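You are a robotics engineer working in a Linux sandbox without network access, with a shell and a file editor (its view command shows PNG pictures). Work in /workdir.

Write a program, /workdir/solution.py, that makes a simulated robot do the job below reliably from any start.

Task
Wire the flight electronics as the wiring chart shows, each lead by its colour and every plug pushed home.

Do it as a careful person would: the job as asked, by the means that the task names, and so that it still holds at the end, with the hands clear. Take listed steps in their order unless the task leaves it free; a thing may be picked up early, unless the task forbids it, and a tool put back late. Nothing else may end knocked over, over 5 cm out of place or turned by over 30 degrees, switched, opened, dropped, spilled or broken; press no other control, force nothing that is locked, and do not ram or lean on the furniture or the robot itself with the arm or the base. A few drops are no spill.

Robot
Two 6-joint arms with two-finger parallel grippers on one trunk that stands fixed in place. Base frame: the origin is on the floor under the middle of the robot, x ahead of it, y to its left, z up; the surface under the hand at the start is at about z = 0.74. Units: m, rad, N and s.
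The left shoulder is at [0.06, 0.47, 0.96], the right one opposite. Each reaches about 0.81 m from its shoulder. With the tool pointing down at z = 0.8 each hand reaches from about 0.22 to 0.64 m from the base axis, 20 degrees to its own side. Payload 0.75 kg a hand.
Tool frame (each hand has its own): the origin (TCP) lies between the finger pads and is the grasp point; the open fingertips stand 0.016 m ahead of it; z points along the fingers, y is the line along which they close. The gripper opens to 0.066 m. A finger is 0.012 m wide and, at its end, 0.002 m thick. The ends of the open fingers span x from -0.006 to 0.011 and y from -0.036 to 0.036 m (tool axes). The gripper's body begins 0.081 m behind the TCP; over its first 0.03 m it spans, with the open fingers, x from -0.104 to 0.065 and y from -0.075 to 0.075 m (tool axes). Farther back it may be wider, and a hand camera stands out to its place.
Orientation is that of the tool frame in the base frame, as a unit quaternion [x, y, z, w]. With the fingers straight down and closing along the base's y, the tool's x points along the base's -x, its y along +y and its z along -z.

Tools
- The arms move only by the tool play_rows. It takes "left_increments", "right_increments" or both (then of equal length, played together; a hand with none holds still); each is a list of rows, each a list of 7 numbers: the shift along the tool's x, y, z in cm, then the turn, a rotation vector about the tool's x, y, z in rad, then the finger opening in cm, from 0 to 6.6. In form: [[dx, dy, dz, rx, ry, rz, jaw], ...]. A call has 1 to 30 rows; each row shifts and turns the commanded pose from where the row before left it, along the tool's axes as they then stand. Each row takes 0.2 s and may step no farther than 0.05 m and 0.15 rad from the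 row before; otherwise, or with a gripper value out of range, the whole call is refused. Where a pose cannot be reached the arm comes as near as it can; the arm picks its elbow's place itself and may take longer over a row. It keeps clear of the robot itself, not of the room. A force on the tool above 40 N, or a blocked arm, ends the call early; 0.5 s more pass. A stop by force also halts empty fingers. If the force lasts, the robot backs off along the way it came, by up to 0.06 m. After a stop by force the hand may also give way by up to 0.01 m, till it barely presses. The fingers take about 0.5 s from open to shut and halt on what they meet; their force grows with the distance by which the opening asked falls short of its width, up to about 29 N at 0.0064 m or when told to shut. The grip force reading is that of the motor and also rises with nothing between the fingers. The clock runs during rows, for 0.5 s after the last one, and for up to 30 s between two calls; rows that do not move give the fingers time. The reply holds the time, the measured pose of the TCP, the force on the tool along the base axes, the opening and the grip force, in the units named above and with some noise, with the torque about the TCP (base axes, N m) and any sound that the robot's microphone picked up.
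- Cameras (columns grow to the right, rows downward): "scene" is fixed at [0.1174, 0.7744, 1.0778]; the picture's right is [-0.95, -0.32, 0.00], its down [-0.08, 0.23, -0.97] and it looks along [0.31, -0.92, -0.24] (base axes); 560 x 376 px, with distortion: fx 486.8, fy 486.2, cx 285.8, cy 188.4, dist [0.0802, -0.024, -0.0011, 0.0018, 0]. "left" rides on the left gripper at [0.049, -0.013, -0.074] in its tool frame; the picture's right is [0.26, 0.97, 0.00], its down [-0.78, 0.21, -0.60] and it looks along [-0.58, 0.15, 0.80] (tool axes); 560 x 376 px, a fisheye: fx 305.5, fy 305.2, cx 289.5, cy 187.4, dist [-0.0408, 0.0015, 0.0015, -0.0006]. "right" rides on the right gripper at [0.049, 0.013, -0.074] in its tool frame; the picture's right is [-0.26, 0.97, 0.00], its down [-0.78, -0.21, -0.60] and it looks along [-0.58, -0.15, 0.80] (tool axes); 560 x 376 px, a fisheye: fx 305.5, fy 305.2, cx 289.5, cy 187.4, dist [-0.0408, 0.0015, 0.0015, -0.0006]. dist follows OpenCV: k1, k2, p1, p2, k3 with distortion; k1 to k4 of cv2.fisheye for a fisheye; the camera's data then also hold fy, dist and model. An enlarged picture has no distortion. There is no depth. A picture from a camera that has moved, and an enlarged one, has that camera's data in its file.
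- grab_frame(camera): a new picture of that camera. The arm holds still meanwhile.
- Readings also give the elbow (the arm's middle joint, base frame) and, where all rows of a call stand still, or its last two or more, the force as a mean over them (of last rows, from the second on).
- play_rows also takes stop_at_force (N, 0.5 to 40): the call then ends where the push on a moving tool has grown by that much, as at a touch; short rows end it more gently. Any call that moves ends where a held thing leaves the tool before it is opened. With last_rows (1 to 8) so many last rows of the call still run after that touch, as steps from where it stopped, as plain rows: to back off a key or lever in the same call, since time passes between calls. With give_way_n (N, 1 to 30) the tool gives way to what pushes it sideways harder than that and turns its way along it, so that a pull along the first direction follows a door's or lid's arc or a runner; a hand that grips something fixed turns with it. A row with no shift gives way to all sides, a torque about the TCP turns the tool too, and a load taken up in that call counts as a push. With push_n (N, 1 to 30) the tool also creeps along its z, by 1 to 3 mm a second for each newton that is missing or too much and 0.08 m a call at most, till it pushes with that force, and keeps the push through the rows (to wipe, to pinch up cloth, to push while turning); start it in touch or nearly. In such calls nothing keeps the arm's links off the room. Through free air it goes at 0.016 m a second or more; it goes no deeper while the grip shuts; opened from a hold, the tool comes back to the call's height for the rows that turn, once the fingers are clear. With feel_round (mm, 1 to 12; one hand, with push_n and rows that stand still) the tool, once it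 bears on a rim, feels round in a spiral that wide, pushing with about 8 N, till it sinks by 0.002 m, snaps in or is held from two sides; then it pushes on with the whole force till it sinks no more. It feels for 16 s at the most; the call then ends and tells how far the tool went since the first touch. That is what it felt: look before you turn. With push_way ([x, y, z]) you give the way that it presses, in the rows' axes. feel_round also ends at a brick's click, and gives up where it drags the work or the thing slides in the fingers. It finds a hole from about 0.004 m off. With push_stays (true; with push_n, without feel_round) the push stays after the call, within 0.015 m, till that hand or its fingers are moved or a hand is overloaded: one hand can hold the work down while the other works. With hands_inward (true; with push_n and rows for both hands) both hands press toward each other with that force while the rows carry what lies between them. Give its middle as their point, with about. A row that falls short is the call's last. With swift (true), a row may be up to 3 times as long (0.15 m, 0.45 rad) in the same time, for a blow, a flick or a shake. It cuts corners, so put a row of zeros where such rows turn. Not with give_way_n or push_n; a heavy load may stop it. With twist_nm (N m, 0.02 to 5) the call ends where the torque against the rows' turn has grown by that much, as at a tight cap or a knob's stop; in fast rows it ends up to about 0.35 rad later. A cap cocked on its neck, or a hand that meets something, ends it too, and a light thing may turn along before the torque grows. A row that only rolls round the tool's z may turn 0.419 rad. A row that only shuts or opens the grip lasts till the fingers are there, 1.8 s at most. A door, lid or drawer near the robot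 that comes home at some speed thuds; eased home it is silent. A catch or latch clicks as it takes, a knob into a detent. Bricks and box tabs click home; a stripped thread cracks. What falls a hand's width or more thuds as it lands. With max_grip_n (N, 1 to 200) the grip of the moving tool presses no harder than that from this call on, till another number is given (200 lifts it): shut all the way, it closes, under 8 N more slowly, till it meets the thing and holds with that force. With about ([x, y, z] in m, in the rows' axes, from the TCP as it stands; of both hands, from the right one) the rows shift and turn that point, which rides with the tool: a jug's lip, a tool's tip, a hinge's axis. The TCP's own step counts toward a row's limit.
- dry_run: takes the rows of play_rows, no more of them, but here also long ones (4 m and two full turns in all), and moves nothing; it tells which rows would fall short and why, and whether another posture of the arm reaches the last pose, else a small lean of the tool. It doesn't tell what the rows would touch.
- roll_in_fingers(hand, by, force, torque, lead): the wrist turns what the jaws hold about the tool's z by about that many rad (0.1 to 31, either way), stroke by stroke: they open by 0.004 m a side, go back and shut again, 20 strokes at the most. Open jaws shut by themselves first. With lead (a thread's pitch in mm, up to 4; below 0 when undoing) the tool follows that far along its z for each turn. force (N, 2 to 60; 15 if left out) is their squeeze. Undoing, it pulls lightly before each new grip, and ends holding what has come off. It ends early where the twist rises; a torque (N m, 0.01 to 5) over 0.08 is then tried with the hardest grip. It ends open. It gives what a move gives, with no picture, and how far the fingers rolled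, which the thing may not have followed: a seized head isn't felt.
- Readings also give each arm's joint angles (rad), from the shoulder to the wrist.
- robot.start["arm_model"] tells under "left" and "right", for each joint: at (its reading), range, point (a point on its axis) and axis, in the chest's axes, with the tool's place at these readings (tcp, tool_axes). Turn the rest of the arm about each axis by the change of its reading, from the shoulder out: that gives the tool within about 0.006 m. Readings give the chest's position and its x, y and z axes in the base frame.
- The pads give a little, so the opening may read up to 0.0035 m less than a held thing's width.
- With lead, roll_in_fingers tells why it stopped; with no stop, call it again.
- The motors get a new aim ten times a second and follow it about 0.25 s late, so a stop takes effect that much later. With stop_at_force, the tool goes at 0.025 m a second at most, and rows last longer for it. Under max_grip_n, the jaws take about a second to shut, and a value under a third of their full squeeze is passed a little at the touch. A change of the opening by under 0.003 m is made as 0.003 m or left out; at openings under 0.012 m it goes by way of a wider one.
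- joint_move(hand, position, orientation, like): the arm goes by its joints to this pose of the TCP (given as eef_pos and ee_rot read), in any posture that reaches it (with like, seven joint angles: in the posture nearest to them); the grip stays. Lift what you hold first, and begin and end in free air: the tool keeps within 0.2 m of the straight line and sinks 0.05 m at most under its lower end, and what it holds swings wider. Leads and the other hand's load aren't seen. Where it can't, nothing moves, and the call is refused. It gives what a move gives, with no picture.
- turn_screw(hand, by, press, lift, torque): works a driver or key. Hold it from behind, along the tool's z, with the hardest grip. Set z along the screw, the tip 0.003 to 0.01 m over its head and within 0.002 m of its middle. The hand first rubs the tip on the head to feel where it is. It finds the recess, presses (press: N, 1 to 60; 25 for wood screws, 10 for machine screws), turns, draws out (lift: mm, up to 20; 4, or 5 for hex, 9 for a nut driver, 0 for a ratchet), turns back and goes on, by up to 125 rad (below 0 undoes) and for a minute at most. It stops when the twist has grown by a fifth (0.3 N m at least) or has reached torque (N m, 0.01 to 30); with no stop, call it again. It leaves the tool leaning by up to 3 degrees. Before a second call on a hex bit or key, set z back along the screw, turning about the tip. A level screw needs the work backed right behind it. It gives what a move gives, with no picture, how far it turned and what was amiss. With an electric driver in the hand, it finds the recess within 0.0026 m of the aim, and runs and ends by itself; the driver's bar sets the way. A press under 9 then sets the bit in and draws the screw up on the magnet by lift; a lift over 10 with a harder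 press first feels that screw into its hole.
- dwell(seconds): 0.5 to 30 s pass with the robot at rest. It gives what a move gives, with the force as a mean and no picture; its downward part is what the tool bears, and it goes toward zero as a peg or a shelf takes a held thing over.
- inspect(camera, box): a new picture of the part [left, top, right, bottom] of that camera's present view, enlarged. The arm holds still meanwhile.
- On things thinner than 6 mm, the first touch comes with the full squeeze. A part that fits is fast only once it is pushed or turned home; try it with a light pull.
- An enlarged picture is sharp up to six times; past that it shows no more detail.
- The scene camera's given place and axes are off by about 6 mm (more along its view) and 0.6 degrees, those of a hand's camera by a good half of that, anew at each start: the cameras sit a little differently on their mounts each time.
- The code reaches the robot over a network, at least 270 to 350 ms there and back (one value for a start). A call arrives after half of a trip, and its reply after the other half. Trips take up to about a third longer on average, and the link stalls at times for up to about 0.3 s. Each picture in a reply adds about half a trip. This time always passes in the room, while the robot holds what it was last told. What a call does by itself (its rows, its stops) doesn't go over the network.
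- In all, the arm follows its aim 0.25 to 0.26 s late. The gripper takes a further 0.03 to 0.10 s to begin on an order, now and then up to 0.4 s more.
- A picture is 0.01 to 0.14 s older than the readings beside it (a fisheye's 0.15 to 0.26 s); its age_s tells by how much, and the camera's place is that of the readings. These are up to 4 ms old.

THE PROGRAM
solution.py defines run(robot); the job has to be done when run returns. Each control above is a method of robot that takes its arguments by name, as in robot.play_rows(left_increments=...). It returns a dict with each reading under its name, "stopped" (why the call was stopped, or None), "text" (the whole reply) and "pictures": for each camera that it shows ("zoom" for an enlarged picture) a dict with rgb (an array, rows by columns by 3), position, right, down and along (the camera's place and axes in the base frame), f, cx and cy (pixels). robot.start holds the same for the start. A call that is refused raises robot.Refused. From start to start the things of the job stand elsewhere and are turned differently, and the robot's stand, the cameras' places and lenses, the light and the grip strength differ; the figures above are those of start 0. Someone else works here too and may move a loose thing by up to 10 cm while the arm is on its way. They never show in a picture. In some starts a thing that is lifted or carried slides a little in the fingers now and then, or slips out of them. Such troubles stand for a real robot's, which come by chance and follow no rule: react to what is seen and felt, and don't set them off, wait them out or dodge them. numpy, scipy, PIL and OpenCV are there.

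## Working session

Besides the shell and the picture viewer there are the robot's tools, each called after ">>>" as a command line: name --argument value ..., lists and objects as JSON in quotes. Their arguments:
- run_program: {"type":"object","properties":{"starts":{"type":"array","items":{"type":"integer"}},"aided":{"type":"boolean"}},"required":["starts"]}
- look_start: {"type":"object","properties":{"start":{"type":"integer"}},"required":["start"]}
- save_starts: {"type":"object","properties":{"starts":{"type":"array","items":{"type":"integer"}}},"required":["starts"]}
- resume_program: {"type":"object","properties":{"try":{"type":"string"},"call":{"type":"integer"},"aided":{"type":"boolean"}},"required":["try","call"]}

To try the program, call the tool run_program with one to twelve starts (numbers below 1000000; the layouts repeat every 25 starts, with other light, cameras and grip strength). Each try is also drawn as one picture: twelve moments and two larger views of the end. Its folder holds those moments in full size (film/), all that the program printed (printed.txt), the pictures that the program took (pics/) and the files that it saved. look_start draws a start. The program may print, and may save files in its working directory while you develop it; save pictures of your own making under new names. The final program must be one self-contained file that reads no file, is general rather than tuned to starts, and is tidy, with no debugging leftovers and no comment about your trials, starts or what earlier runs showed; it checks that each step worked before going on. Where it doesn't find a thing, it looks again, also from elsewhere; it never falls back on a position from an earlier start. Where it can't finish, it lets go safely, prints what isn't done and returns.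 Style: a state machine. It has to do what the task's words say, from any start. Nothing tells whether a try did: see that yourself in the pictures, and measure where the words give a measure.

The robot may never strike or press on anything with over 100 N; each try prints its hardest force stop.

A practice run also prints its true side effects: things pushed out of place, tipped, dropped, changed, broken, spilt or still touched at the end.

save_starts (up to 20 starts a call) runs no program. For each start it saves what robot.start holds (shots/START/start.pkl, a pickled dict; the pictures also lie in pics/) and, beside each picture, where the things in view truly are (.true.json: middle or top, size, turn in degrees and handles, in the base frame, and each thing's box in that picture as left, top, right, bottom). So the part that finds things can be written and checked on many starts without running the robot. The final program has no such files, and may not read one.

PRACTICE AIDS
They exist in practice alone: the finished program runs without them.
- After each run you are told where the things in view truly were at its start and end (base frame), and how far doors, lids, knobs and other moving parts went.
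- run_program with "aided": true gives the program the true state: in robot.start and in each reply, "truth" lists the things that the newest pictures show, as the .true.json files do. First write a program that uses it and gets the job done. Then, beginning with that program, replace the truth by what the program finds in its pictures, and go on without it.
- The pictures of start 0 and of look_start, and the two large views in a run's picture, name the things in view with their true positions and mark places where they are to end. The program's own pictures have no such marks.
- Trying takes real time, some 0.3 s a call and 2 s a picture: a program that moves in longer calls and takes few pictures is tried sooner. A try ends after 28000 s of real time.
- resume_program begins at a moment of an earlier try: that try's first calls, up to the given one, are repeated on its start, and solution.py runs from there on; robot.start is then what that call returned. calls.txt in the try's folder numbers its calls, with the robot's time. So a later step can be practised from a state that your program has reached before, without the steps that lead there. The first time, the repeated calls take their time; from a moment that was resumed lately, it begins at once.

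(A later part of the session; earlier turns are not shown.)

```bash
cd /workdir && python3 sm.py 023_start10; python3 sm.py 023_start16
```

```text
##### runs/023_start10
 sea2
21 blue PU DATA: |G23 l15/18 s16.9 w15.9 p P15:3.3 <snap> P17:7.2 gap(-0.2,9.7)
48 green RF DATA: |G50 l15/18 s19.9 w9.7 p P19:10.6 <snap> P21:12.1 gap(-0.4,9.4)
77 green FC RANGE: |G79 l20/18 s14.4 w9.7 p P23:10.9 <snap> P25:13.3 gap(-0.6,9.7)
108 red PM 5 V: |G111 r15/18 s19.4 w10.8 p P17:4.9 <snap> P19:9.0 gap(-1.0,9.3) sea1
139 orange VR POWER (aside): |G141 r5/18 s19.4R <F40> MISHAP(are from after the stop); the commanded pose is now the measured one /) recover
149 white VR VIDEO (aside): |G151 r15/18 s15.8R w17.8
160 orange VR POWER: |G162 r15/18 s19.4 w10.5 p P17:4.7 <snap> P19:8.7 gap(-0.4,9.7)
188 white SC VIDEO: |G190 r15/18 s15.8 w17.8 p P17:5.9 <snap> P19:8.4 gap(-0.6,9.6)
216 orange PM 12 V:
218 white VR VIDEO: |G220 r15/18 s13.3 w17.8 p P11:4.2 <snap> P13:6.9 gap(-0.4,9.8)
244 orange PM 12 V: |G246 r15/15 s8.4 w10.8 p P19:7.1 <snap> P21:9.6 gap(-1.1,9.5)
273 red FC POWER (aside): |G275 r15/18 s18.9R w10.8
284 yellow VR LINK: |G286 r15/18 s16.9 w15.9 p P21:7.9 <snap> P23:11.5 gap(-0.4,9.8)
316 yellow FC LINK: |G318 r15/18 s16.9 w15.9 p P19:7.6 <snap> P21:11.6 gap(-0.4,9.8)
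345 red FC POWER: |G347 r20/15 s2.4 w10.8 p P13:4.1 <snap> P15:8.4 gap(-0.7,9.6)
371 blue FC GPS: |G374 l5/18 s18.4R w8.9
383 blue FC GPS: |G385 l5/18 s20.4R w8.9 <reach> MISHAP(/     raise Halted("out of reach") / <run_path>.Halted: out of reach /) recover
394 blue FC GPS:
396 blue FC GPS: |G398 l25/18 s14.9 |G400 l15/12 s16.9R |G402 l5/18 s5.9R nc
407 blue FC GPS: |G409 l25/18 s13.4 |G411 l15/34 s2.5R nh
413 blue FC GPS: |G415 r5/18 s20.4R w8.9
429 blue FC GPS: |G431 l15/34 s14.0R w10.8
445 blue FC GPS: |G447 r15/18 s20.4R |G451 r15/15 s3.9R w8.9
461 blue FC GPS: |G463 l25/18 s16.9 nh
466 blue FC GPS: |G468 l5/18 s20.4R |G470 l5/50 s6.0R <F40> MISHAP(are from after the stop); the commanded pose is now the measured one /) recover
483 blue FC GPS: |G485 l5/18 s2.4R |G487 l5/50 s6.0R <F40> MISHAP(are from after the stop); the commanded pose is now the measured one /) recover
496 blue FC GPS: |G498 l5/18 s-0.6R w8.9
507 blue FC GPS: |G509 r15/18 s-0.6R |G512 r5/50 s23.5R w2.2 rev9 gap(FCG -0.0,0.0) gap(-0.0,0.0) rev3 finish
##### runs/023_start16
 sea2
21 green FC RANGE: |G23 l25/18 s19.9 w9.5 put_back
41 green FC RANGE: |G43 l25/18 s19.9 w9.7 put_back
60 green FC RANGE: |G62 l25/18 s19.9 w9.7 put_back
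79 green FC RANGE: |G81 l25/18 s19.9 w9.7 put_back
98 green FC RANGE: |G100 l25/18 s19.9 w9.7 put_back
117 green FC RANGE: |G119 l25/18 s19.9 w9.7 put_back
136 green FC RANGE: |G138 l25/18 s19.9 w9.7 put_back
155 green FC RANGE: |G157 l25/18 s19.9 w9.7 put_back
174 green FC RANGE: |G176 l25/18 s19.9 w9.5 put_back
193 green FC RANGE: |G195 l25/18 s19.9 w9.5 put_back
212 green FC RANGE: |G214 l25/18 s17.9 w9.5 put_back
231 green FC RANGE: |G233 l25/18 s19.9 w9.5 put_back
250 green FC RANGE: |G252 l25/18 s19.9 w9.5 put_back
269 green FC RANGE: |G271 l25/18 s19.9 w9.7 put_back
288 blue FC GPS: |G290 l35/18 s16.9 w16.2 put_back
307 blue FC GPS: |G309 l15/9 s2.9R |G311 l15/34 s3.5R w0.0
319 blue FC GPS: |G321 l15/12 s2.4R |G323 l15/34 s2.5R w5.4
332 blue FC GPS: |G334 l35/18 s-0.6 w16.2 put_back
351 blue FC GPS: |G353 l35/18 s16.9 w16.2 put_back
370 blue FC GPS: |G372 l35/18 s16.9 w16.2 put_back
389 blue FC GPS: |G391 l35/18 s16.9 w16.2 put_back
408 blue FC GPS: |G410 l35/18 s16.9 w16.2 put_back
427 blue FC GPS: |G429 l35/18 s16.9 w16.2 put_back
446 blue FC GPS: |G448 l35/18 s16.9 w16.2 put_back
465 blue FC GPS: |G467 l35/18 s16.9 w16.2 put_back
484 blue FC GPS: |G486 l35/18 s16.9 w15.9 put_back
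503 blue FC GPS: |G505 l35/18 s16.9 w16.2 put_back
522 blue FC GPS: |G524 l35/18 s16.9 w16.2 put_back
541 yellow VR LINK (aside): |G544 r15/18 s16.9R w15.9 sea1
555 white SC VIDEO (aside): |G557 r15/18 s15.8R w17.8
566 yellow FC LINK: |G568 r20/18 s16.9 w15.9 p P21:10.0 <snap> P23:11.8 gap(-0.2,9.8) sea1
598 red PM 5 V: |G600 r15/18 s14.9 w10.5 p P21:7.2 <snap> P23:9.2 gap(-0.4,8.3)
628 red FC POWER: |G630 r30/15 s-1.1 w10.8 p P13:4.8 <snap> P15:8.0 gap(-0.1,9.7)
654 orange PM 12 V (aside): |G656 r15/18 s19.4R w10.8 sea1
667 white SC VIDEO: |G669 r15/18 s15.8 w17.8 p P17:3.9 <snap> P19:7.4 gap(-0.3,9.6)
695 orange VR POWER: |G697 r15/18 s19.4 w10.5 p P17:4.8 <snap> P19:8.5 gap(0.6,9.9)
723 white VR VIDEO: |G725 r15/18 s15.8 w17.8 p P17:4.2 <snap> P19:6.7 gap(0.2,9.6)
753 orange PM 12 V: |G755 r15/18 s13.9 w10.8 p P17:6.8 <snap> P19:9.1 gap(-0.6,9.8)
781 yellow VR LINK: |G783 r15/18 s16.9 w15.9 p P21:7.7 <snap> P23:10.6 gap(0.2,10.0) rev7 gap(FCG -0.0,0.0) gap(-0.0,0.0) rev1 gap(FCR -0.0,0.0) gap(-0.0,0.0) rev1 gap(PUD -0.0,0.0) gap(-0.0,0.0) rev1 gap(RFD -0.0,0.0) gap(-0.0,0.0) rev2 finish
```

```bash
cd /workdir && cat src/j_job.py
```

```text
# ---------------------------------------------------------------------------------------------
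# The job: a state machine. Each state is a method that returns the next one.
# ---------------------------------------------------------------------------------------------

SURVEY = (("right", -0.2), ("right", -0.42), ("left", 0.0), ("left", 0.2))
PARKING = {"left": (0.34, 0.3, 0.93), "right": (0.34, -0.44, 0.93)}
SEARCH_GRID = [np.array([x, y, 0]) for x in (-0.07, -0.2) for y in np.arange(-0.5, 0.34, 0.09)]
LOOKING_OFFSET = np.array([-0.035, 0, 0.05])  # of the tool from its hold on a plug that is in
POKES_PER_GRASP = 4
MOST_MISHAPS = 20


def search_bench(picture):
    """The best fix of a picture over all the places where the row of units may stand."""
    doubt = spread([0.03, 0.03, 0.006], 3 * DEG)
    return max((locate(picture, inverse(pose([x, y, 0.737])) @ picture.read, doubt, 0.035)
                for x in np.arange(0.47, 0.63, 0.03) for y in np.arange(-0.085, 0.07, 0.035)),
               key=lambda fix: fix.support * fix.is_sound)


def bench_from(sightings):
    """The bench's pose in the base frame, from pairs of a camera's read pose and its fix."""
    def residuals(bench):
        return np.concatenate([step_between(read, bench @ camera) / np.repeat([0.005, 2.5 * DEG], 3)
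                               for read, camera in sightings])

    guess = pose(np.mean([read[:3, 3] - camera[:3, 3] for read, camera in sightings], axis=0))
    return fit_pose(residuals, guess, guess, spread(0.1, [0.001, 0.001, 0.2]), 4.0)[0]


def plug_in_socket(picture, shape, port):
    """The pose of such a plug in this port, or None if the picture shows none."""
    fits = [fit_plug(picture, shape, picture.camera, shifted(at_socket(port), -out * EX),
                     spread([2 * MM, 0.5 * MM, 0.5 * MM + out / 8], 1.5 * DEG + 5 * out), 2 * MM)
            for out in (0, 0.004, 0.008)]
    plug, match = max(fits, key=lambda found: found[1])
    note("gap", port.name, np.array([-1000 * plug[0, 3], 10 * match]), step_between(at_socket(port), plug))
    return plug if match > 0.4 else None


class Job:
    def __init__(self, robot):
        self.robot = robot
        self.hands = {side: Hand(robot, side) for side in ("right", "left")}
        self.hand = self.hands["left"]
        self.leads = [Lead(colour) for colour in WIRING]
        self.lead_at = {port: lead for lead in self.leads for port in lead.ports}
        self.snapped = set()     # ports whose plug was heard to go home
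        self.proud = {}          # ports whose plug is in but not home, with its pose
        self.unchecked = set()   # ports to look at before going on
        self.searched = []       # where the mat was looked at since a plug was last moved
        self.is_reviewed = False
        self.mishaps = 0
        # The step in hand: a plug, the port it is for, and the spot where it is to lie if it does not go in now.
        self.lead = self.number = self.plug = self.port = self.later = self.spot = None
        self.view = self.lie = self.rooms = self.grasp = self.held = self.centred = None
        self.pokes = self.replans = 0

    def run(self):
        state = self.survey
        while state is not None:
            note("STATE", state.__name__)
            try:
                state = state()
            except (Halted, self.robot.Refused, np.linalg.LinAlgError, cv2.error, ValueError):
                note("MISHAP", traceback.format_exc()[-300:].replace("\n", " / "))
                self.mishaps += 1
                state = self.recover if self.mishaps < MOST_MISHAPS and self.hand.bench is not None else self.finish

    # ----- helpers

    def filled_ports(self):
        return [port for lead in self.leads for port in lead.filled]

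    def use(self, hand):
        """Makes this hand the working one and gets the other out of its way."""
        for other in self.hands.values():
            if other is not hand and not other.is_parked:
                self.park(other)
        self.hand = hand

    def park(self, hand):
        hand.go(shifted(hand.tool, max(0.0, 0.86 - hand.tool[2, 3]) * EZ),
                pose(PARKING[hand.side], tool_axes(0, 5 * DEG)), stride=0.04)
        hand.is_parked = True

    def travel(self, *places):
        """Takes the empty hand through these places, over everything that lies on the way there."""
        here = self.hand.place()
        ends = [shifted(end, max(0.0, TRAVEL_HEIGHT - end[2, 3]) * EZ) for end in (here, places[0])]
        is_near = np.linalg.norm((here - places[0])[:2, 3]) < 0.03
        self.hand.move(*([] if is_near else ends), *places, stride=0.035)

    def look_at_mat(self, point):
        """Looks down at a point of the mat and records the plugs in sight. Returns whether a hand got there."""
        self.searched.append(point)
        point = np.clip(point, [-0.27, MAT_ENDS[0] + 0.115, 0], [-0.03, MAT_ENDS[1], 0.005])
        aim = point if self.port is None else (2 * point + self.port.place) / 3
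        for hand in sorted(self.hands.values(), key=lambda hand: abs(apply(hand.bench, aim)[1] - hand.pivots[0, 1])
                           - 0.1 * (hand is self.hand)):
            place = viewing_place(hand, point, self.filled_ports())
            if place is not None:
                self.use(hand)
                hand.jaw = OPEN
                self.travel(place)
                self.view = hand.photograph()
                hand.orient(self.view)
                self.record_plugs(self.view)
                return True
        return False

    def record_plugs(self, picture):
        for port in self.filled_ports():
            hide_plug(picture, SHAPES[port.kind], inverse(picture.camera) @ at_socket(port), 0.002)
        for lead in self.leads:
            lead.record(picture)
        note("lying", {lead.colour: [(*np.round(1000 * middle_of(plug)[:2]).astype(int).tolist(), round(heading(plug[:3, 0]) / DEG)) for plug in lead.loose] for lead in self.leads if lead.loose})

    def examine(self, port):
        """Looks from just above whether the plug of this port is in, and whether it is home."""
        hand, lead = self.hand, self.lead_at[port]
        picture = hand.photograph(apply(inverse(hand.place()), port.place + [[0, 0, 0.03], [-0.055, 0, -0.005]]))
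        fingers = picture.hidden
        hide_plug(picture, lead.shape, inverse(hand.camera()) @ at_socket(port), 0)
        hand.orient(picture)
        picture.hidden = fingers
        plug = plug_in_socket(picture, lead.shape, port)
        self.unchecked.discard(port)
        self.proud.pop(port, None)
        lead.filled = [other for other in lead.filled if other is not port] + [port] * (plug is not None)
        del lead.loose[2 - len(lead.filled):]
        if plug is None:
            self.unchecked.add(port)
            lead.last_place = middle_of(at_socket(port))
        elif -plug[0, 3] > (2 * MM if port in self.snapped else 0.9 * MM):
            self.snapped.discard(port)
            self.proud[port] = plug

    def grasp_in_socket(self, port, plug):
        others = [other for other in self.filled_ports() if other is not port]
        return choose_grasp(self.hands.values(), SHAPES[port.kind], plug, [at_socket(port)], ALL_CLEAR,
                            PLUGGING_PITCHES, others, is_on_mat=False)

    def grasp_to_plug_in(self, plug, rooms):
        return choose_grasp(self.hands.values(), self.lead.shape, plug, way_in(self.port), rooms,
                            PLUGGING_PITCHES, self.filled_ports())

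    def spots(self, picture, toll, nearest=0.0):
        """Yields a few good spots for the plug, at least so far from the units, from which it can go to its port."""
        now = {lead: lead.stages()[0] for lead in self.leads}
        shoulder = min((apply(inverse(hand.bench), hand.pivots[0]) for hand in self.hands.values()),
                       key=lambda place: abs(place[1] - self.port.place[1]))
        tried = []
        for cost, spot in free_spots(picture, self.lead, self.number, self.port, shoulder, now, self.later or now, toll):
            if len(tried) < 16 and spot[0, 3] < -nearest and all(distance(spot, other) > 0.025 for other in tried):
                tried.append(spot)
                if self.grasp_to_plug_in(spot, ALL_CLEAR) is not None:
                    note("spot", spot[:2, 3] * 1000, "%.2f" % cost)
                    yield spot

    def tip(self):
        """The held plug's tip from the middle of the socket's mouth: (depth, left, up) and its turn."""
        return step_between(pose(self.port.place), self.hand.place() @ self.held @ pose(self.lead.shape.nose * EX))

    def holding(self, plug):
        """The tool's place at which the held plug has this pose."""
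        return plug @ inverse(self.held)

    def holds_plug(self):
        """Whether the fingers are shut on the plug alone. To be laid aside, it may be held less neatly."""
        if self.hand.jaw > 0:
            return False
        excess = self.hand.width + PAD_GIVE - self.grasp.width
        return abs(excess) < 1.1 * MM if self.spot is None else self.hand.width > MM and abs(excess) < 6 * MM

    def sight(self, is_first=False):
        """Measures the held plug and the socket in one picture. Returns whether each was found."""
        hand, shape = self.hand, self.lead.shape
        label = apply(inverse(hand.place()), self.port.place + [0, 0, 0.026])
        picture = hand.photograph([label, apply(self.held, np.array([shape.back, 0, -0.003]))])
        pad = apply(self.held, -self.grasp.station * EX)

        def fit(pivot, slide, slack, reach):
            guess = pose(pad + slide * EZ, turn(pivot * EY)) @ pose(-pad) @ self.held
            doubt = slack ** 2 * spread([2.5 * MM, 0.7 * MM, 2.5 * MM], [1.5 * DEG, 6 * DEG, 1.5 * DEG])
            return fit_plug(picture, shape, hand.true_mount, guess, doubt, reach, 1)

        held, match = fit(0, 0, 1, 3 * MM) if is_first else fit(0, 0, 0.25, 0.9 * MM)
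        if match < 0.68:
            guesses = itertools.product(np.array([0, -12, 12, -25, 25]) * DEG, np.array([0, -4, 4]) * MM)
            best = max((fit(pivot, slide, 1, 2.5 * MM) for pivot, slide in guesses), key=lambda found: found[1])
            if best[1] > match + 0.05:
                held, match = best
        if match > 0.5:
            self.held = held
        hide_plug(picture, shape, inverse(hand.true_mount) @ self.held, 0.8 * MM)
        fix = hand.orient(picture)
        note("held", self.held, "%.2f" % match, "tip", self.tip())
        return match > 0.5, fix.is_sound

    def press(self, force):
        """Pushes the held plug straight ahead from where it has got to.

        The plug can swivel between the pads, so the arm has to be steered to keep them at the socket's height.
        """
        hand = self.hand
        tool, aim = self.centred
        ahead = hand.bench[:3, 0] @ (hand.tool - tool)[:3, 3]
        rise = apply(hand.place() @ self.held, -self.grasp.station * EX)[2] - SOCKET_HEIGHT
        rise = np.clip(rise, -2 * MM, 2 * MM) * (force > 5)
        self.centred[1] = aim = shifted(aim, -0.25 * rise * EZ)
        hand.press(shifted(aim, ahead * hand.bench[:3, 0] - 2.2 * rise * EZ), force, self.held[:3, 3])
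        note("push", force, self.tip(), hand.force, "rise %.1f" % (1000 * rise))

    def heard(self, *sounds):
        """Whether one of these sounds came since this was last asked."""
        is_heard = any(sound in sounds for hand in self.hands.values() for sound in hand.sounds)
        for hand in self.hands.values():
            hand.sounds = [sound for sound in hand.sounds if sound not in sounds]
        return is_heard

    # ----- states that look and decide

    def survey(self):
        """Finds the row of units by its labels, and the plugs in front of it."""
        for back, pitch in ((0.0, 5 * DEG), (0.05, 15 * DEG)):
            shots = []
            for side, y in SURVEY:
                hand = self.hands[side]
                hand.go(pose([0.345 - back, y, 0.92], tool_axes(0, pitch)), stride=0.04)
                wide = hand.photograph()
                hand.calibrate(wide)
                close = hand.photograph([[-0.012, -0.038, 0.016], [-0.012, 0.038, 0.016], [-0.07, 0, 0.016]])
                shots.append((hand, wide, close, search_bench(close)))
                note("survey", side, "%.2f %.2f" % (shots[-1][3].support, shots[-1][3].quality), hand.true_mount)
            good = [(close.read, fix.camera) for _, _, close, fix in shots if fix.is_sound and fix.support > 1.6]
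            if len(good) >= 2:
                break
        else:
            print("The row of units was not found.")
            return self.finish
        bench = bench_from(good)
        note("bench", bench)
        for hand, wide, close, _ in shots:
            hand.bench, now = bench, hand.tool
            hand.tool = close.read @ inverse(hand.mount)
            hand.orient(close)
            wide.camera, hand.tool = close.camera, now
            self.record_plugs(wide)
        return self.choose

    def choose(self):
        """Decides what to do next."""
        self.port = self.later = self.spot = None
        if self.heard("pop"):
            self.unchecked.update(self.filled_ports())
        if self.unchecked:
            return self.review
        if any(self.lead_at[port].tries < TRIES_PER_LEAD for port in self.proud):
            return self.retake
        if any(lead.has_lost_plug() for lead in self.leads):
            return self.search
        order = best_order(self.leads, self.hand.place()[:3, 3])
        note("order", " ".join("%s%d>%d:%.1f" % (lead.colour[0], k, lead.ports.index(port), crowding_at(at, lead, k, [lead.loose[k]])[0]) for lead, k, port, at in order))
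        if order:
            aside = plug_in_the_way(order)
            self.lead, self.number, self.port, stages = aside or order[0]
            self.later, self.is_reviewed = stages if aside else None, False
            note("=====", self.lead.colour, self.port.name, "(aside)" * bool(aside))
            return self.find
        if self.is_reviewed:
            return self.finish
        self.is_reviewed = True
        self.unchecked.update(PORTS.values())
        return self.review

    def review(self):
        """Goes to the nearest socket that wants checking and examines it."""
        port = min(self.unchecked, key=lambda port: abs(port.place[1] - self.hand.place()[1, 3]))
        self.unchecked.discard(port)
        grasp = self.grasp_in_socket(port, at_socket(port))
        if grasp is not None:
            self.use(grasp.hand)
            self.hand.jaw = 0.045
            place = shifted(grasp.place(at_socket(port)), LOOKING_OFFSET)
            for nearer in (0, 0.015):
                self.travel(shifted(place, -nearer * EZ))
                self.examine(port)
                if port in self.filled_ports() and port not in self.proud:
                    break
        if port in self.unchecked:
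            self.unchecked.discard(port)
< truncated lines 293-310 >
... chosen plug from above."""
        lead = self.lead
        plug = lead.loose[self.number]
        lead.tries, lead.shifts = lead.tries + 1, lead.shifts + bool(self.later)
        lead.last_place, self.replans = middle_of(plug), 0
        is_seen = self.look_at_mat(middle_of(plug))
        self.number = number = lead.nearest(plug)
        if number is None:
            return self.choose
        match = 0
        if is_seen:
            fingers = self.view.hidden
            hide_other_leads(self.view, lead.colour, 2)
            doubt = spread([4 * MM, 4 * MM, MM], [DEG, DEG, 8 * DEG]) + np.diag(np.diag(self.hand.doubt))
            plug, match, self.lie = fit_either_way(self.view, lead.shape, lead.loose[number], doubt, 4 * MM)
            self.view.hidden = fingers
            self.rooms = free_room(self.view, self.lie, plug)
        note("found", plug, "edge" * bool(is_seen and self.lie.is_on_edge), "%.2f" % match)
        if match < 0.35:
            del lead.loose[number]
            return self.choose
        lead.loose[number] = pose([*plug[:2, 3], lead.shape.height / 2], turn(heading(plug[:3, 0]) * EZ))
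        return self.plan

    def plan(self):
        """Chooses a grasp that serves for plugging in, or else one for laying the plug better."""
        lead, lie = self.lead, self.lie
        self.plug = plug = shifted(lead.loose[self.number], (lie.height - lead.shape.height) / 2 * EZ)
        self.grasp = self.spot = None
        note("rooms", np.ravel(list(self.rooms.values())) * 1000)
        if not self.later and not lie.is_on_edge:
            self.grasp = self.grasp_to_plug_in(plug, {station: self.rooms[station] for station in PLUGGING_STATIONS})
        if self.grasp is None or self.grasp.spare < LEAST_SPARE and lead.shifts < 2 * SHIFTS_PER_LEAD:
            spots = self.spots(self.view, 1.5 if self.grasp is None else 6, 0.15 * lie.is_on_edge)
            if lie.is_on_edge:
                rolls = (-1) ** lead.shifts * np.array([TIPPING_ROLL, -TIPPING_ROLL])
                spots = (spot @ pose(0.012 * EZ, turn(roll * EX)) for spot in spots for roll in rolls)
            for spot in spots:
                if np.abs(step_between(plug, spot) / [0.012, 0.012, 1, 0.25, 1, 0.25]).max() < 1:
                    break
                grasp = choose_grasp(self.hands.values(), lie, plug, [lifted(spot), spot], self.rooms,
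                                     MOVING_PITCHES, self.filled_ports())
                if grasp is not None:
                    self.grasp, self.spot = grasp, spot
                    break
        if self.grasp is None:
            return self.choose
        note("grasp", self.grasp.hand.side, "pitch %d station %d opening %.1f aside %.1f spare %.1f" % (round(self.grasp.pitch / DEG), round(self.grasp.station / MM), self.grasp.opening / MM, self.grasp.aside / MM, self.grasp.spare / MM), "relay" if self.spot is not None else "")
        return self.hover

    # ----- states that take a plug and move it

    def picture_of_plug(self, margin):
        corners = [[x, y, 0] for x in (margin, self.lead.shape.back - margin) for y in (-margin, margin)]
        picture = self.hand.photograph(apply(inverse(self.hand.place()) @ self.plug, np.array(corners)))
        picture.camera = self.hand.camera()
        return picture

    def hover(self):
        """Looks at the plug from high above its grasp, since the arm's readings err anew in each posture."""
        grasp, hand = self.grasp, self.grasp.hand
        self.use(hand)
        hand.jaw = 0.05
        self.travel(*(raised(grasp.place(self.plug), height) for height in (0.075, 0.055)))
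        picture = self.picture_of_plug(0.028)
        hand.orient(picture)
        yaws = heading(self.plug[:3, 0]) + np.arange(-15, 16, 5) * DEG
        found = spot_plugs(picture, self.lie, middle_of(self.plug), 0.022, yaws, 0.3)
        fingers = picture.hidden
        hide_other_leads(picture, self.lead.colour, 3)
        doubt = spread([4 * MM, 4 * MM, 4 * MM], [2 * DEG, 2 * DEG, 6 * DEG])
        fits = [fit_either_way(picture, self.lie, plug, doubt, 3.5 * MM) for _, plug in found]
        plug, match, lie = max(fits, key=lambda fit: fit[1] - 10 * distance(fit[0], self.plug), default=(None, 0, None))
        note("hover", plug, "edge" * bool(lie and lie.is_on_edge), "%.2f" % match)
        if match < 0.45:
            return self.choose
        picture.hidden = fingers
        rooms = free_room(picture, lie, plug)
        self.plug, self.lie, self.replans = plug, lie, self.replans + 1
        if lie is grasp.shape:
            rooms = {station: np.minimum(room, self.rooms[station]) for station, room in rooms.items()}
        self.rooms = rooms
        note("rooms", np.ravel(list(self.rooms.values())) * 1000)
        self.grasp = Grasp(hand, lie, grasp.pitch, grasp.station, rooms[grasp.station], True)
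        is_worse = self.grasp.spare < min(LEAST_SPARE, grasp.spare - 2 * MM)
        return self.plan if (is_worse or lie is not grasp.shape) and self.replans < 4 else self.take

    def retake(self):
        """Chooses a grasp on a plug that stands in its socket but is not home."""
        self.port = next(port for port in self.proud if self.lead_at[port].tries < TRIES_PER_LEAD)
        self.lead, self.plug, self.is_reviewed = self.lead_at[self.port], self.proud[self.port], False
        self.lead.tries += 1
        self.grasp = self.grasp_in_socket(self.port, self.plug)
        note("=====", self.lead.colour, self.port.name, "(retake)")
        if self.grasp is None:
            return self.choose
        self.use(self.grasp.hand)
        return self.take

    def take(self):
        """Looks once more from close above the plug, goes down and shuts the fingers on it."""
        grasp, hand, colour = self.grasp, self.hand, self.lead.colour
        is_in = self.port in self.proud
        hand.jaw = grasp.opening
        for _ in range(3):
            self.travel(*(raised(grasp.place(self.plug), height) for height in (0.04, 0.03, 0.022)))
            if is_in:
                self.examine(self.port)
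                plug, is_sure = self.proud.get(self.port), True
            else:
                picture = self.picture_of_plug(0.012)
                hide_other_leads(picture, colour, 4)
                plug, match = fit_lying(picture, grasp.shape, self.plug, spread(2.5 * MM, 2.5 * DEG), 3 * MM)
                note("close", plug, "%.2f" % match)
                plug, is_sure = plug if match > 0.45 else None, abs(plug[2, 3] - self.plug[2, 3]) < 3.5 * MM
            if plug is None:
                return self.rise
            self.plug = plug
            miss = step_between(raised(grasp.place(plug), 0.022), hand.place())
            if is_sure and np.linalg.norm(miss[:2]) < 0.007 and abs(miss[5]) < 4 * DEG:
                break
        place = grasp.place(self.plug)
        above = raised(place, 0.014)
        hand.shift(((above - hand.place())[:3, 3], 2), ((place - above)[:3, 3], 3))
        miss = step_between(place, hand.place())
        note("descended", miss)
        if miss[2] > 1.3 * MM:
            hand.shift((-miss[:3], 1))
        hand.grip(0.0)
        self.searched = []
        miss = step_between(place, hand.place())
        note("gripped", miss, "width %.1f" % (1000 * hand.width))
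        if not self.holds_plug():
            return self.let_go
        self.held = shifted(grasp.held(self.plug), -(place[:3, :3].T @ miss[:3]) * [1, 0, 1])
        self.plug = hand.place() @ self.held
        return self.lean if is_in else self.carry if self.spot is None else self.lay

    def lay(self):
        """Lays the held plug at its spot. One that may be under a cord is kept low on the way."""
        spot = shifted(self.spot, (self.plug[2, 3] - self.lie.height / 2 + MM) * EZ)
        height = (0.012 if self.grasp.spare < 0 else CARRY_HEIGHT - self.spot[2, 3]) * EZ
        way = [shifted(self.plug, 0.008 * EZ), shifted(self.plug, height), shifted(spot, height),
               shifted(spot, 0.008 * EZ), spot]
        self.lead.shifts += not self.later
        self.hand.move(*map(self.holding, way), stride=0.015)
        self.lead.loose[self.number], self.lead.last_place = self.spot, middle_of(self.spot)
        return self.let_go

    def carry(self):
        """Brings the plug before its socket and measures how it lies in the fingers."""
        way = [shifted(self.plug, 0.012 * EZ), lifted(self.plug)] + way_in(self.port)[:2]
        self.hand.move(*map(self.holding, way), stride=0.018)
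        note("carried", "width %.1f" % (1000 * self.hand.width))
        if not self.holds_plug():
            return self.let_go
        self.pokes = 0
        return self.align if self.sight(is_first=True)[0] else self.put_back

    def put_back(self):
        """Draws the held plug away from the units and lays it on the mat, to be taken anew."""
        lead, here = self.lead, self.hand.place() @ self.held
        back = shifted(here, min(0.0, -0.04 - here[0, 3]) * EX)
        lead.loose[self.number] = pose([-0.1, here[1, 3], lead.shape.height / 2])
        self.spot = next(self.spots(None, 3), lead.loose[self.number])
        spot = shifted(self.spot, 0.003 * EZ)
        way = [back, pose([*back[:2, 3], CARRY_HEIGHT], back[:3, :3]), lifted(spot), shifted(spot, 0.01 * EZ), spot]
        self.hand.move(*map(self.holding, way), stride=0.015)
        lead.loose[self.number], lead.last_place = self.spot, middle_of(self.spot)
        return self.let_go

    def let_go(self):
        """Opens the fingers a little."""
        self.held = None
        self.hand.grip(max(self.hand.width + 0.008, self.grasp.opening))
        return self.rise

    def rise(self):
        """Draws the empty hand back along its fingers, clear of the leads."""
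        place = self.hand.place()
        if place[2, 3] < 0.07:
            self.hand.move(raised(place, 0.07 - place[2, 3]), stride=0.015)
        return self.choose

    def recover(self):
        """After a move that ended early: sets down what is still held, and looks anew."""
        if self.hand.jaw > 0:
            return self.rise
        if self.port in self.proud or self.held is not None and self.spot is None and self.tip()[0] > 2 * MM:
            return self.release
        if self.held is not None and self.holds_plug() and self.spot is None:
            return self.put_back
        self.lead.last_place = self.hand.place()[:3, 3]
        return self.let_go

    # ----- states that plug in

    def align(self):
        """Comes straight at the socket from behind and stops a little short, in line with it."""
        hand = self.hand
        for _ in range(3):
            way = [self.holding(at_socket(self.port, depth)) for depth in (-0.028, -0.013, -0.011, None)]
            if hand.ease(way) < -0.3 or strikes(shifted(way[-1], -0.008 * EX), hand.width, []):
                return self.put_back
            hand.move(*way[:-1], stride=0.007)
            if not self.holds_plug():
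                return self.recover
            is_seen = all(self.sight())
            tip = self.tip()
            is_square = np.linalg.norm(tip[3 + self.lead.shape.is_round:]) < 2.5 * DEG
            if is_seen and is_square and np.linalg.norm(tip[1:3]) < 3 * MM:
                return self.probe
        return self.probe if is_seen else self.put_back

    def probe(self):
        """Sets the tip on the socket's lead-in and looks whether a light push has centred it there."""
        hand, tip = self.hand, self.tip()
        hand.shift((np.r_[-tip[0] - 0.004, -tip[1:3]], 3))
        tip = self.tip()
        note("near", tip)
        self.centred = [shifted(frame, -hand.bench[:3, 1:3] @ tip[1:3]) for frame in (hand.tool, hand.aim)]
        hand.shift((np.r_[0.001, -0.7 * tip[1:3]], 1), ((-0.0007 - tip[0]) * EX, 5))
        note("poke", self.tip(), hand.force)
        self.pokes += 1
        self.heard("snap", "click")
        self.press(5)
        if not self.holds_plug():
            return self.recover
        self.sight()
        tip = self.tip()
        return self.push if tip[0] > -1.5 * MM and abs(tip[1]) < 1.4 * MM and abs(tip[2]) < 1.2 * MM else self.withdraw

    def withdraw(self):
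        """Takes the push off a plug that has not gone in."""
        self.hand.relax()
        note("missed")
        return self.align if self.pokes < POKES_PER_GRASP else self.put_back

    def lean(self):
        """Takes up the joints' play against a plug that was taken anew in its socket."""
        hand = self.hand
        self.heard("snap", "click")
        self.sight(is_first=True)
        here, aim = hand.tool, hand.aim
        hand.follow([shifted(here, 0.0012 * hand.bench[:3, 0])])
        self.centred = [shifted(here, 0.0012 * hand.bench[:3, 0]), hand.aim]
        note("leant", self.tip(), (hand.aim - aim)[:3, 3] * 1000)
        return self.push

    def push(self):
        """Pushes harder step by step till the plug snaps home, or till the arm or the grip can give no more."""
        hand, is_retaken = self.hand, self.port in self.proud
        is_firm = apply(inverse(self.held), FINGERTIP)[2] < 0
        note("firm", "%.1f" % (-1000 * apply(inverse(self.held), FINGERTIP)[2]))
        try:
            for force in range(7, (32 if is_retaken else 28) if is_firm else 16, 2):
                if "snap" in hand.sounds or "click" in hand.sounds or np.linalg.norm(hand.force) > 36.5:
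                    break
                if force > 17 and self.tip()[0] < 2.3 * MM and not is_retaken:
                    return self.withdraw
                self.press(force)
        except Halted:
            pass
        hand.relax()
        if self.heard("snap", "click"):
            self.snapped.add(self.port)
        elif self.tip()[0] < 2.3 * MM and not is_retaken:
            return self.withdraw
        return self.release

    def release(self):
        """Lets go of a plug that is in, rises, and looks whether it is home."""
        hand, lead = self.hand, self.lead
        if self.port not in self.proud:
            del lead.loose[self.number]
        self.held = None
        self.unchecked.add(self.port)
        hand.grip(lead.shape.width + 0.011)
        place = hand.place()
        hand.move(raised(place, 0.03), shifted(place, LOOKING_OFFSET), stride=0.015)
        hand.grip(0.045)
        self.examine(self.port)
        return self.choose

    def finish(self):
        """Takes both hands clear and tells what is not done."""
        for hand in self.hands.values():
            try:
                if hand.jaw == 0:
                    hand.grip(hand.width + 0.01)
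                self.park(hand)
            except (Halted, self.robot.Refused):
                print(f"The {hand.side} hand could not be parked.")
        for port, lead in self.lead_at.items():
            if port not in lead.filled or port in self.proud:
                print(f"Not done: the {lead.colour} lead is not home in {port.name}.")
        return None


def run(robot):
    Job(robot).run()
```

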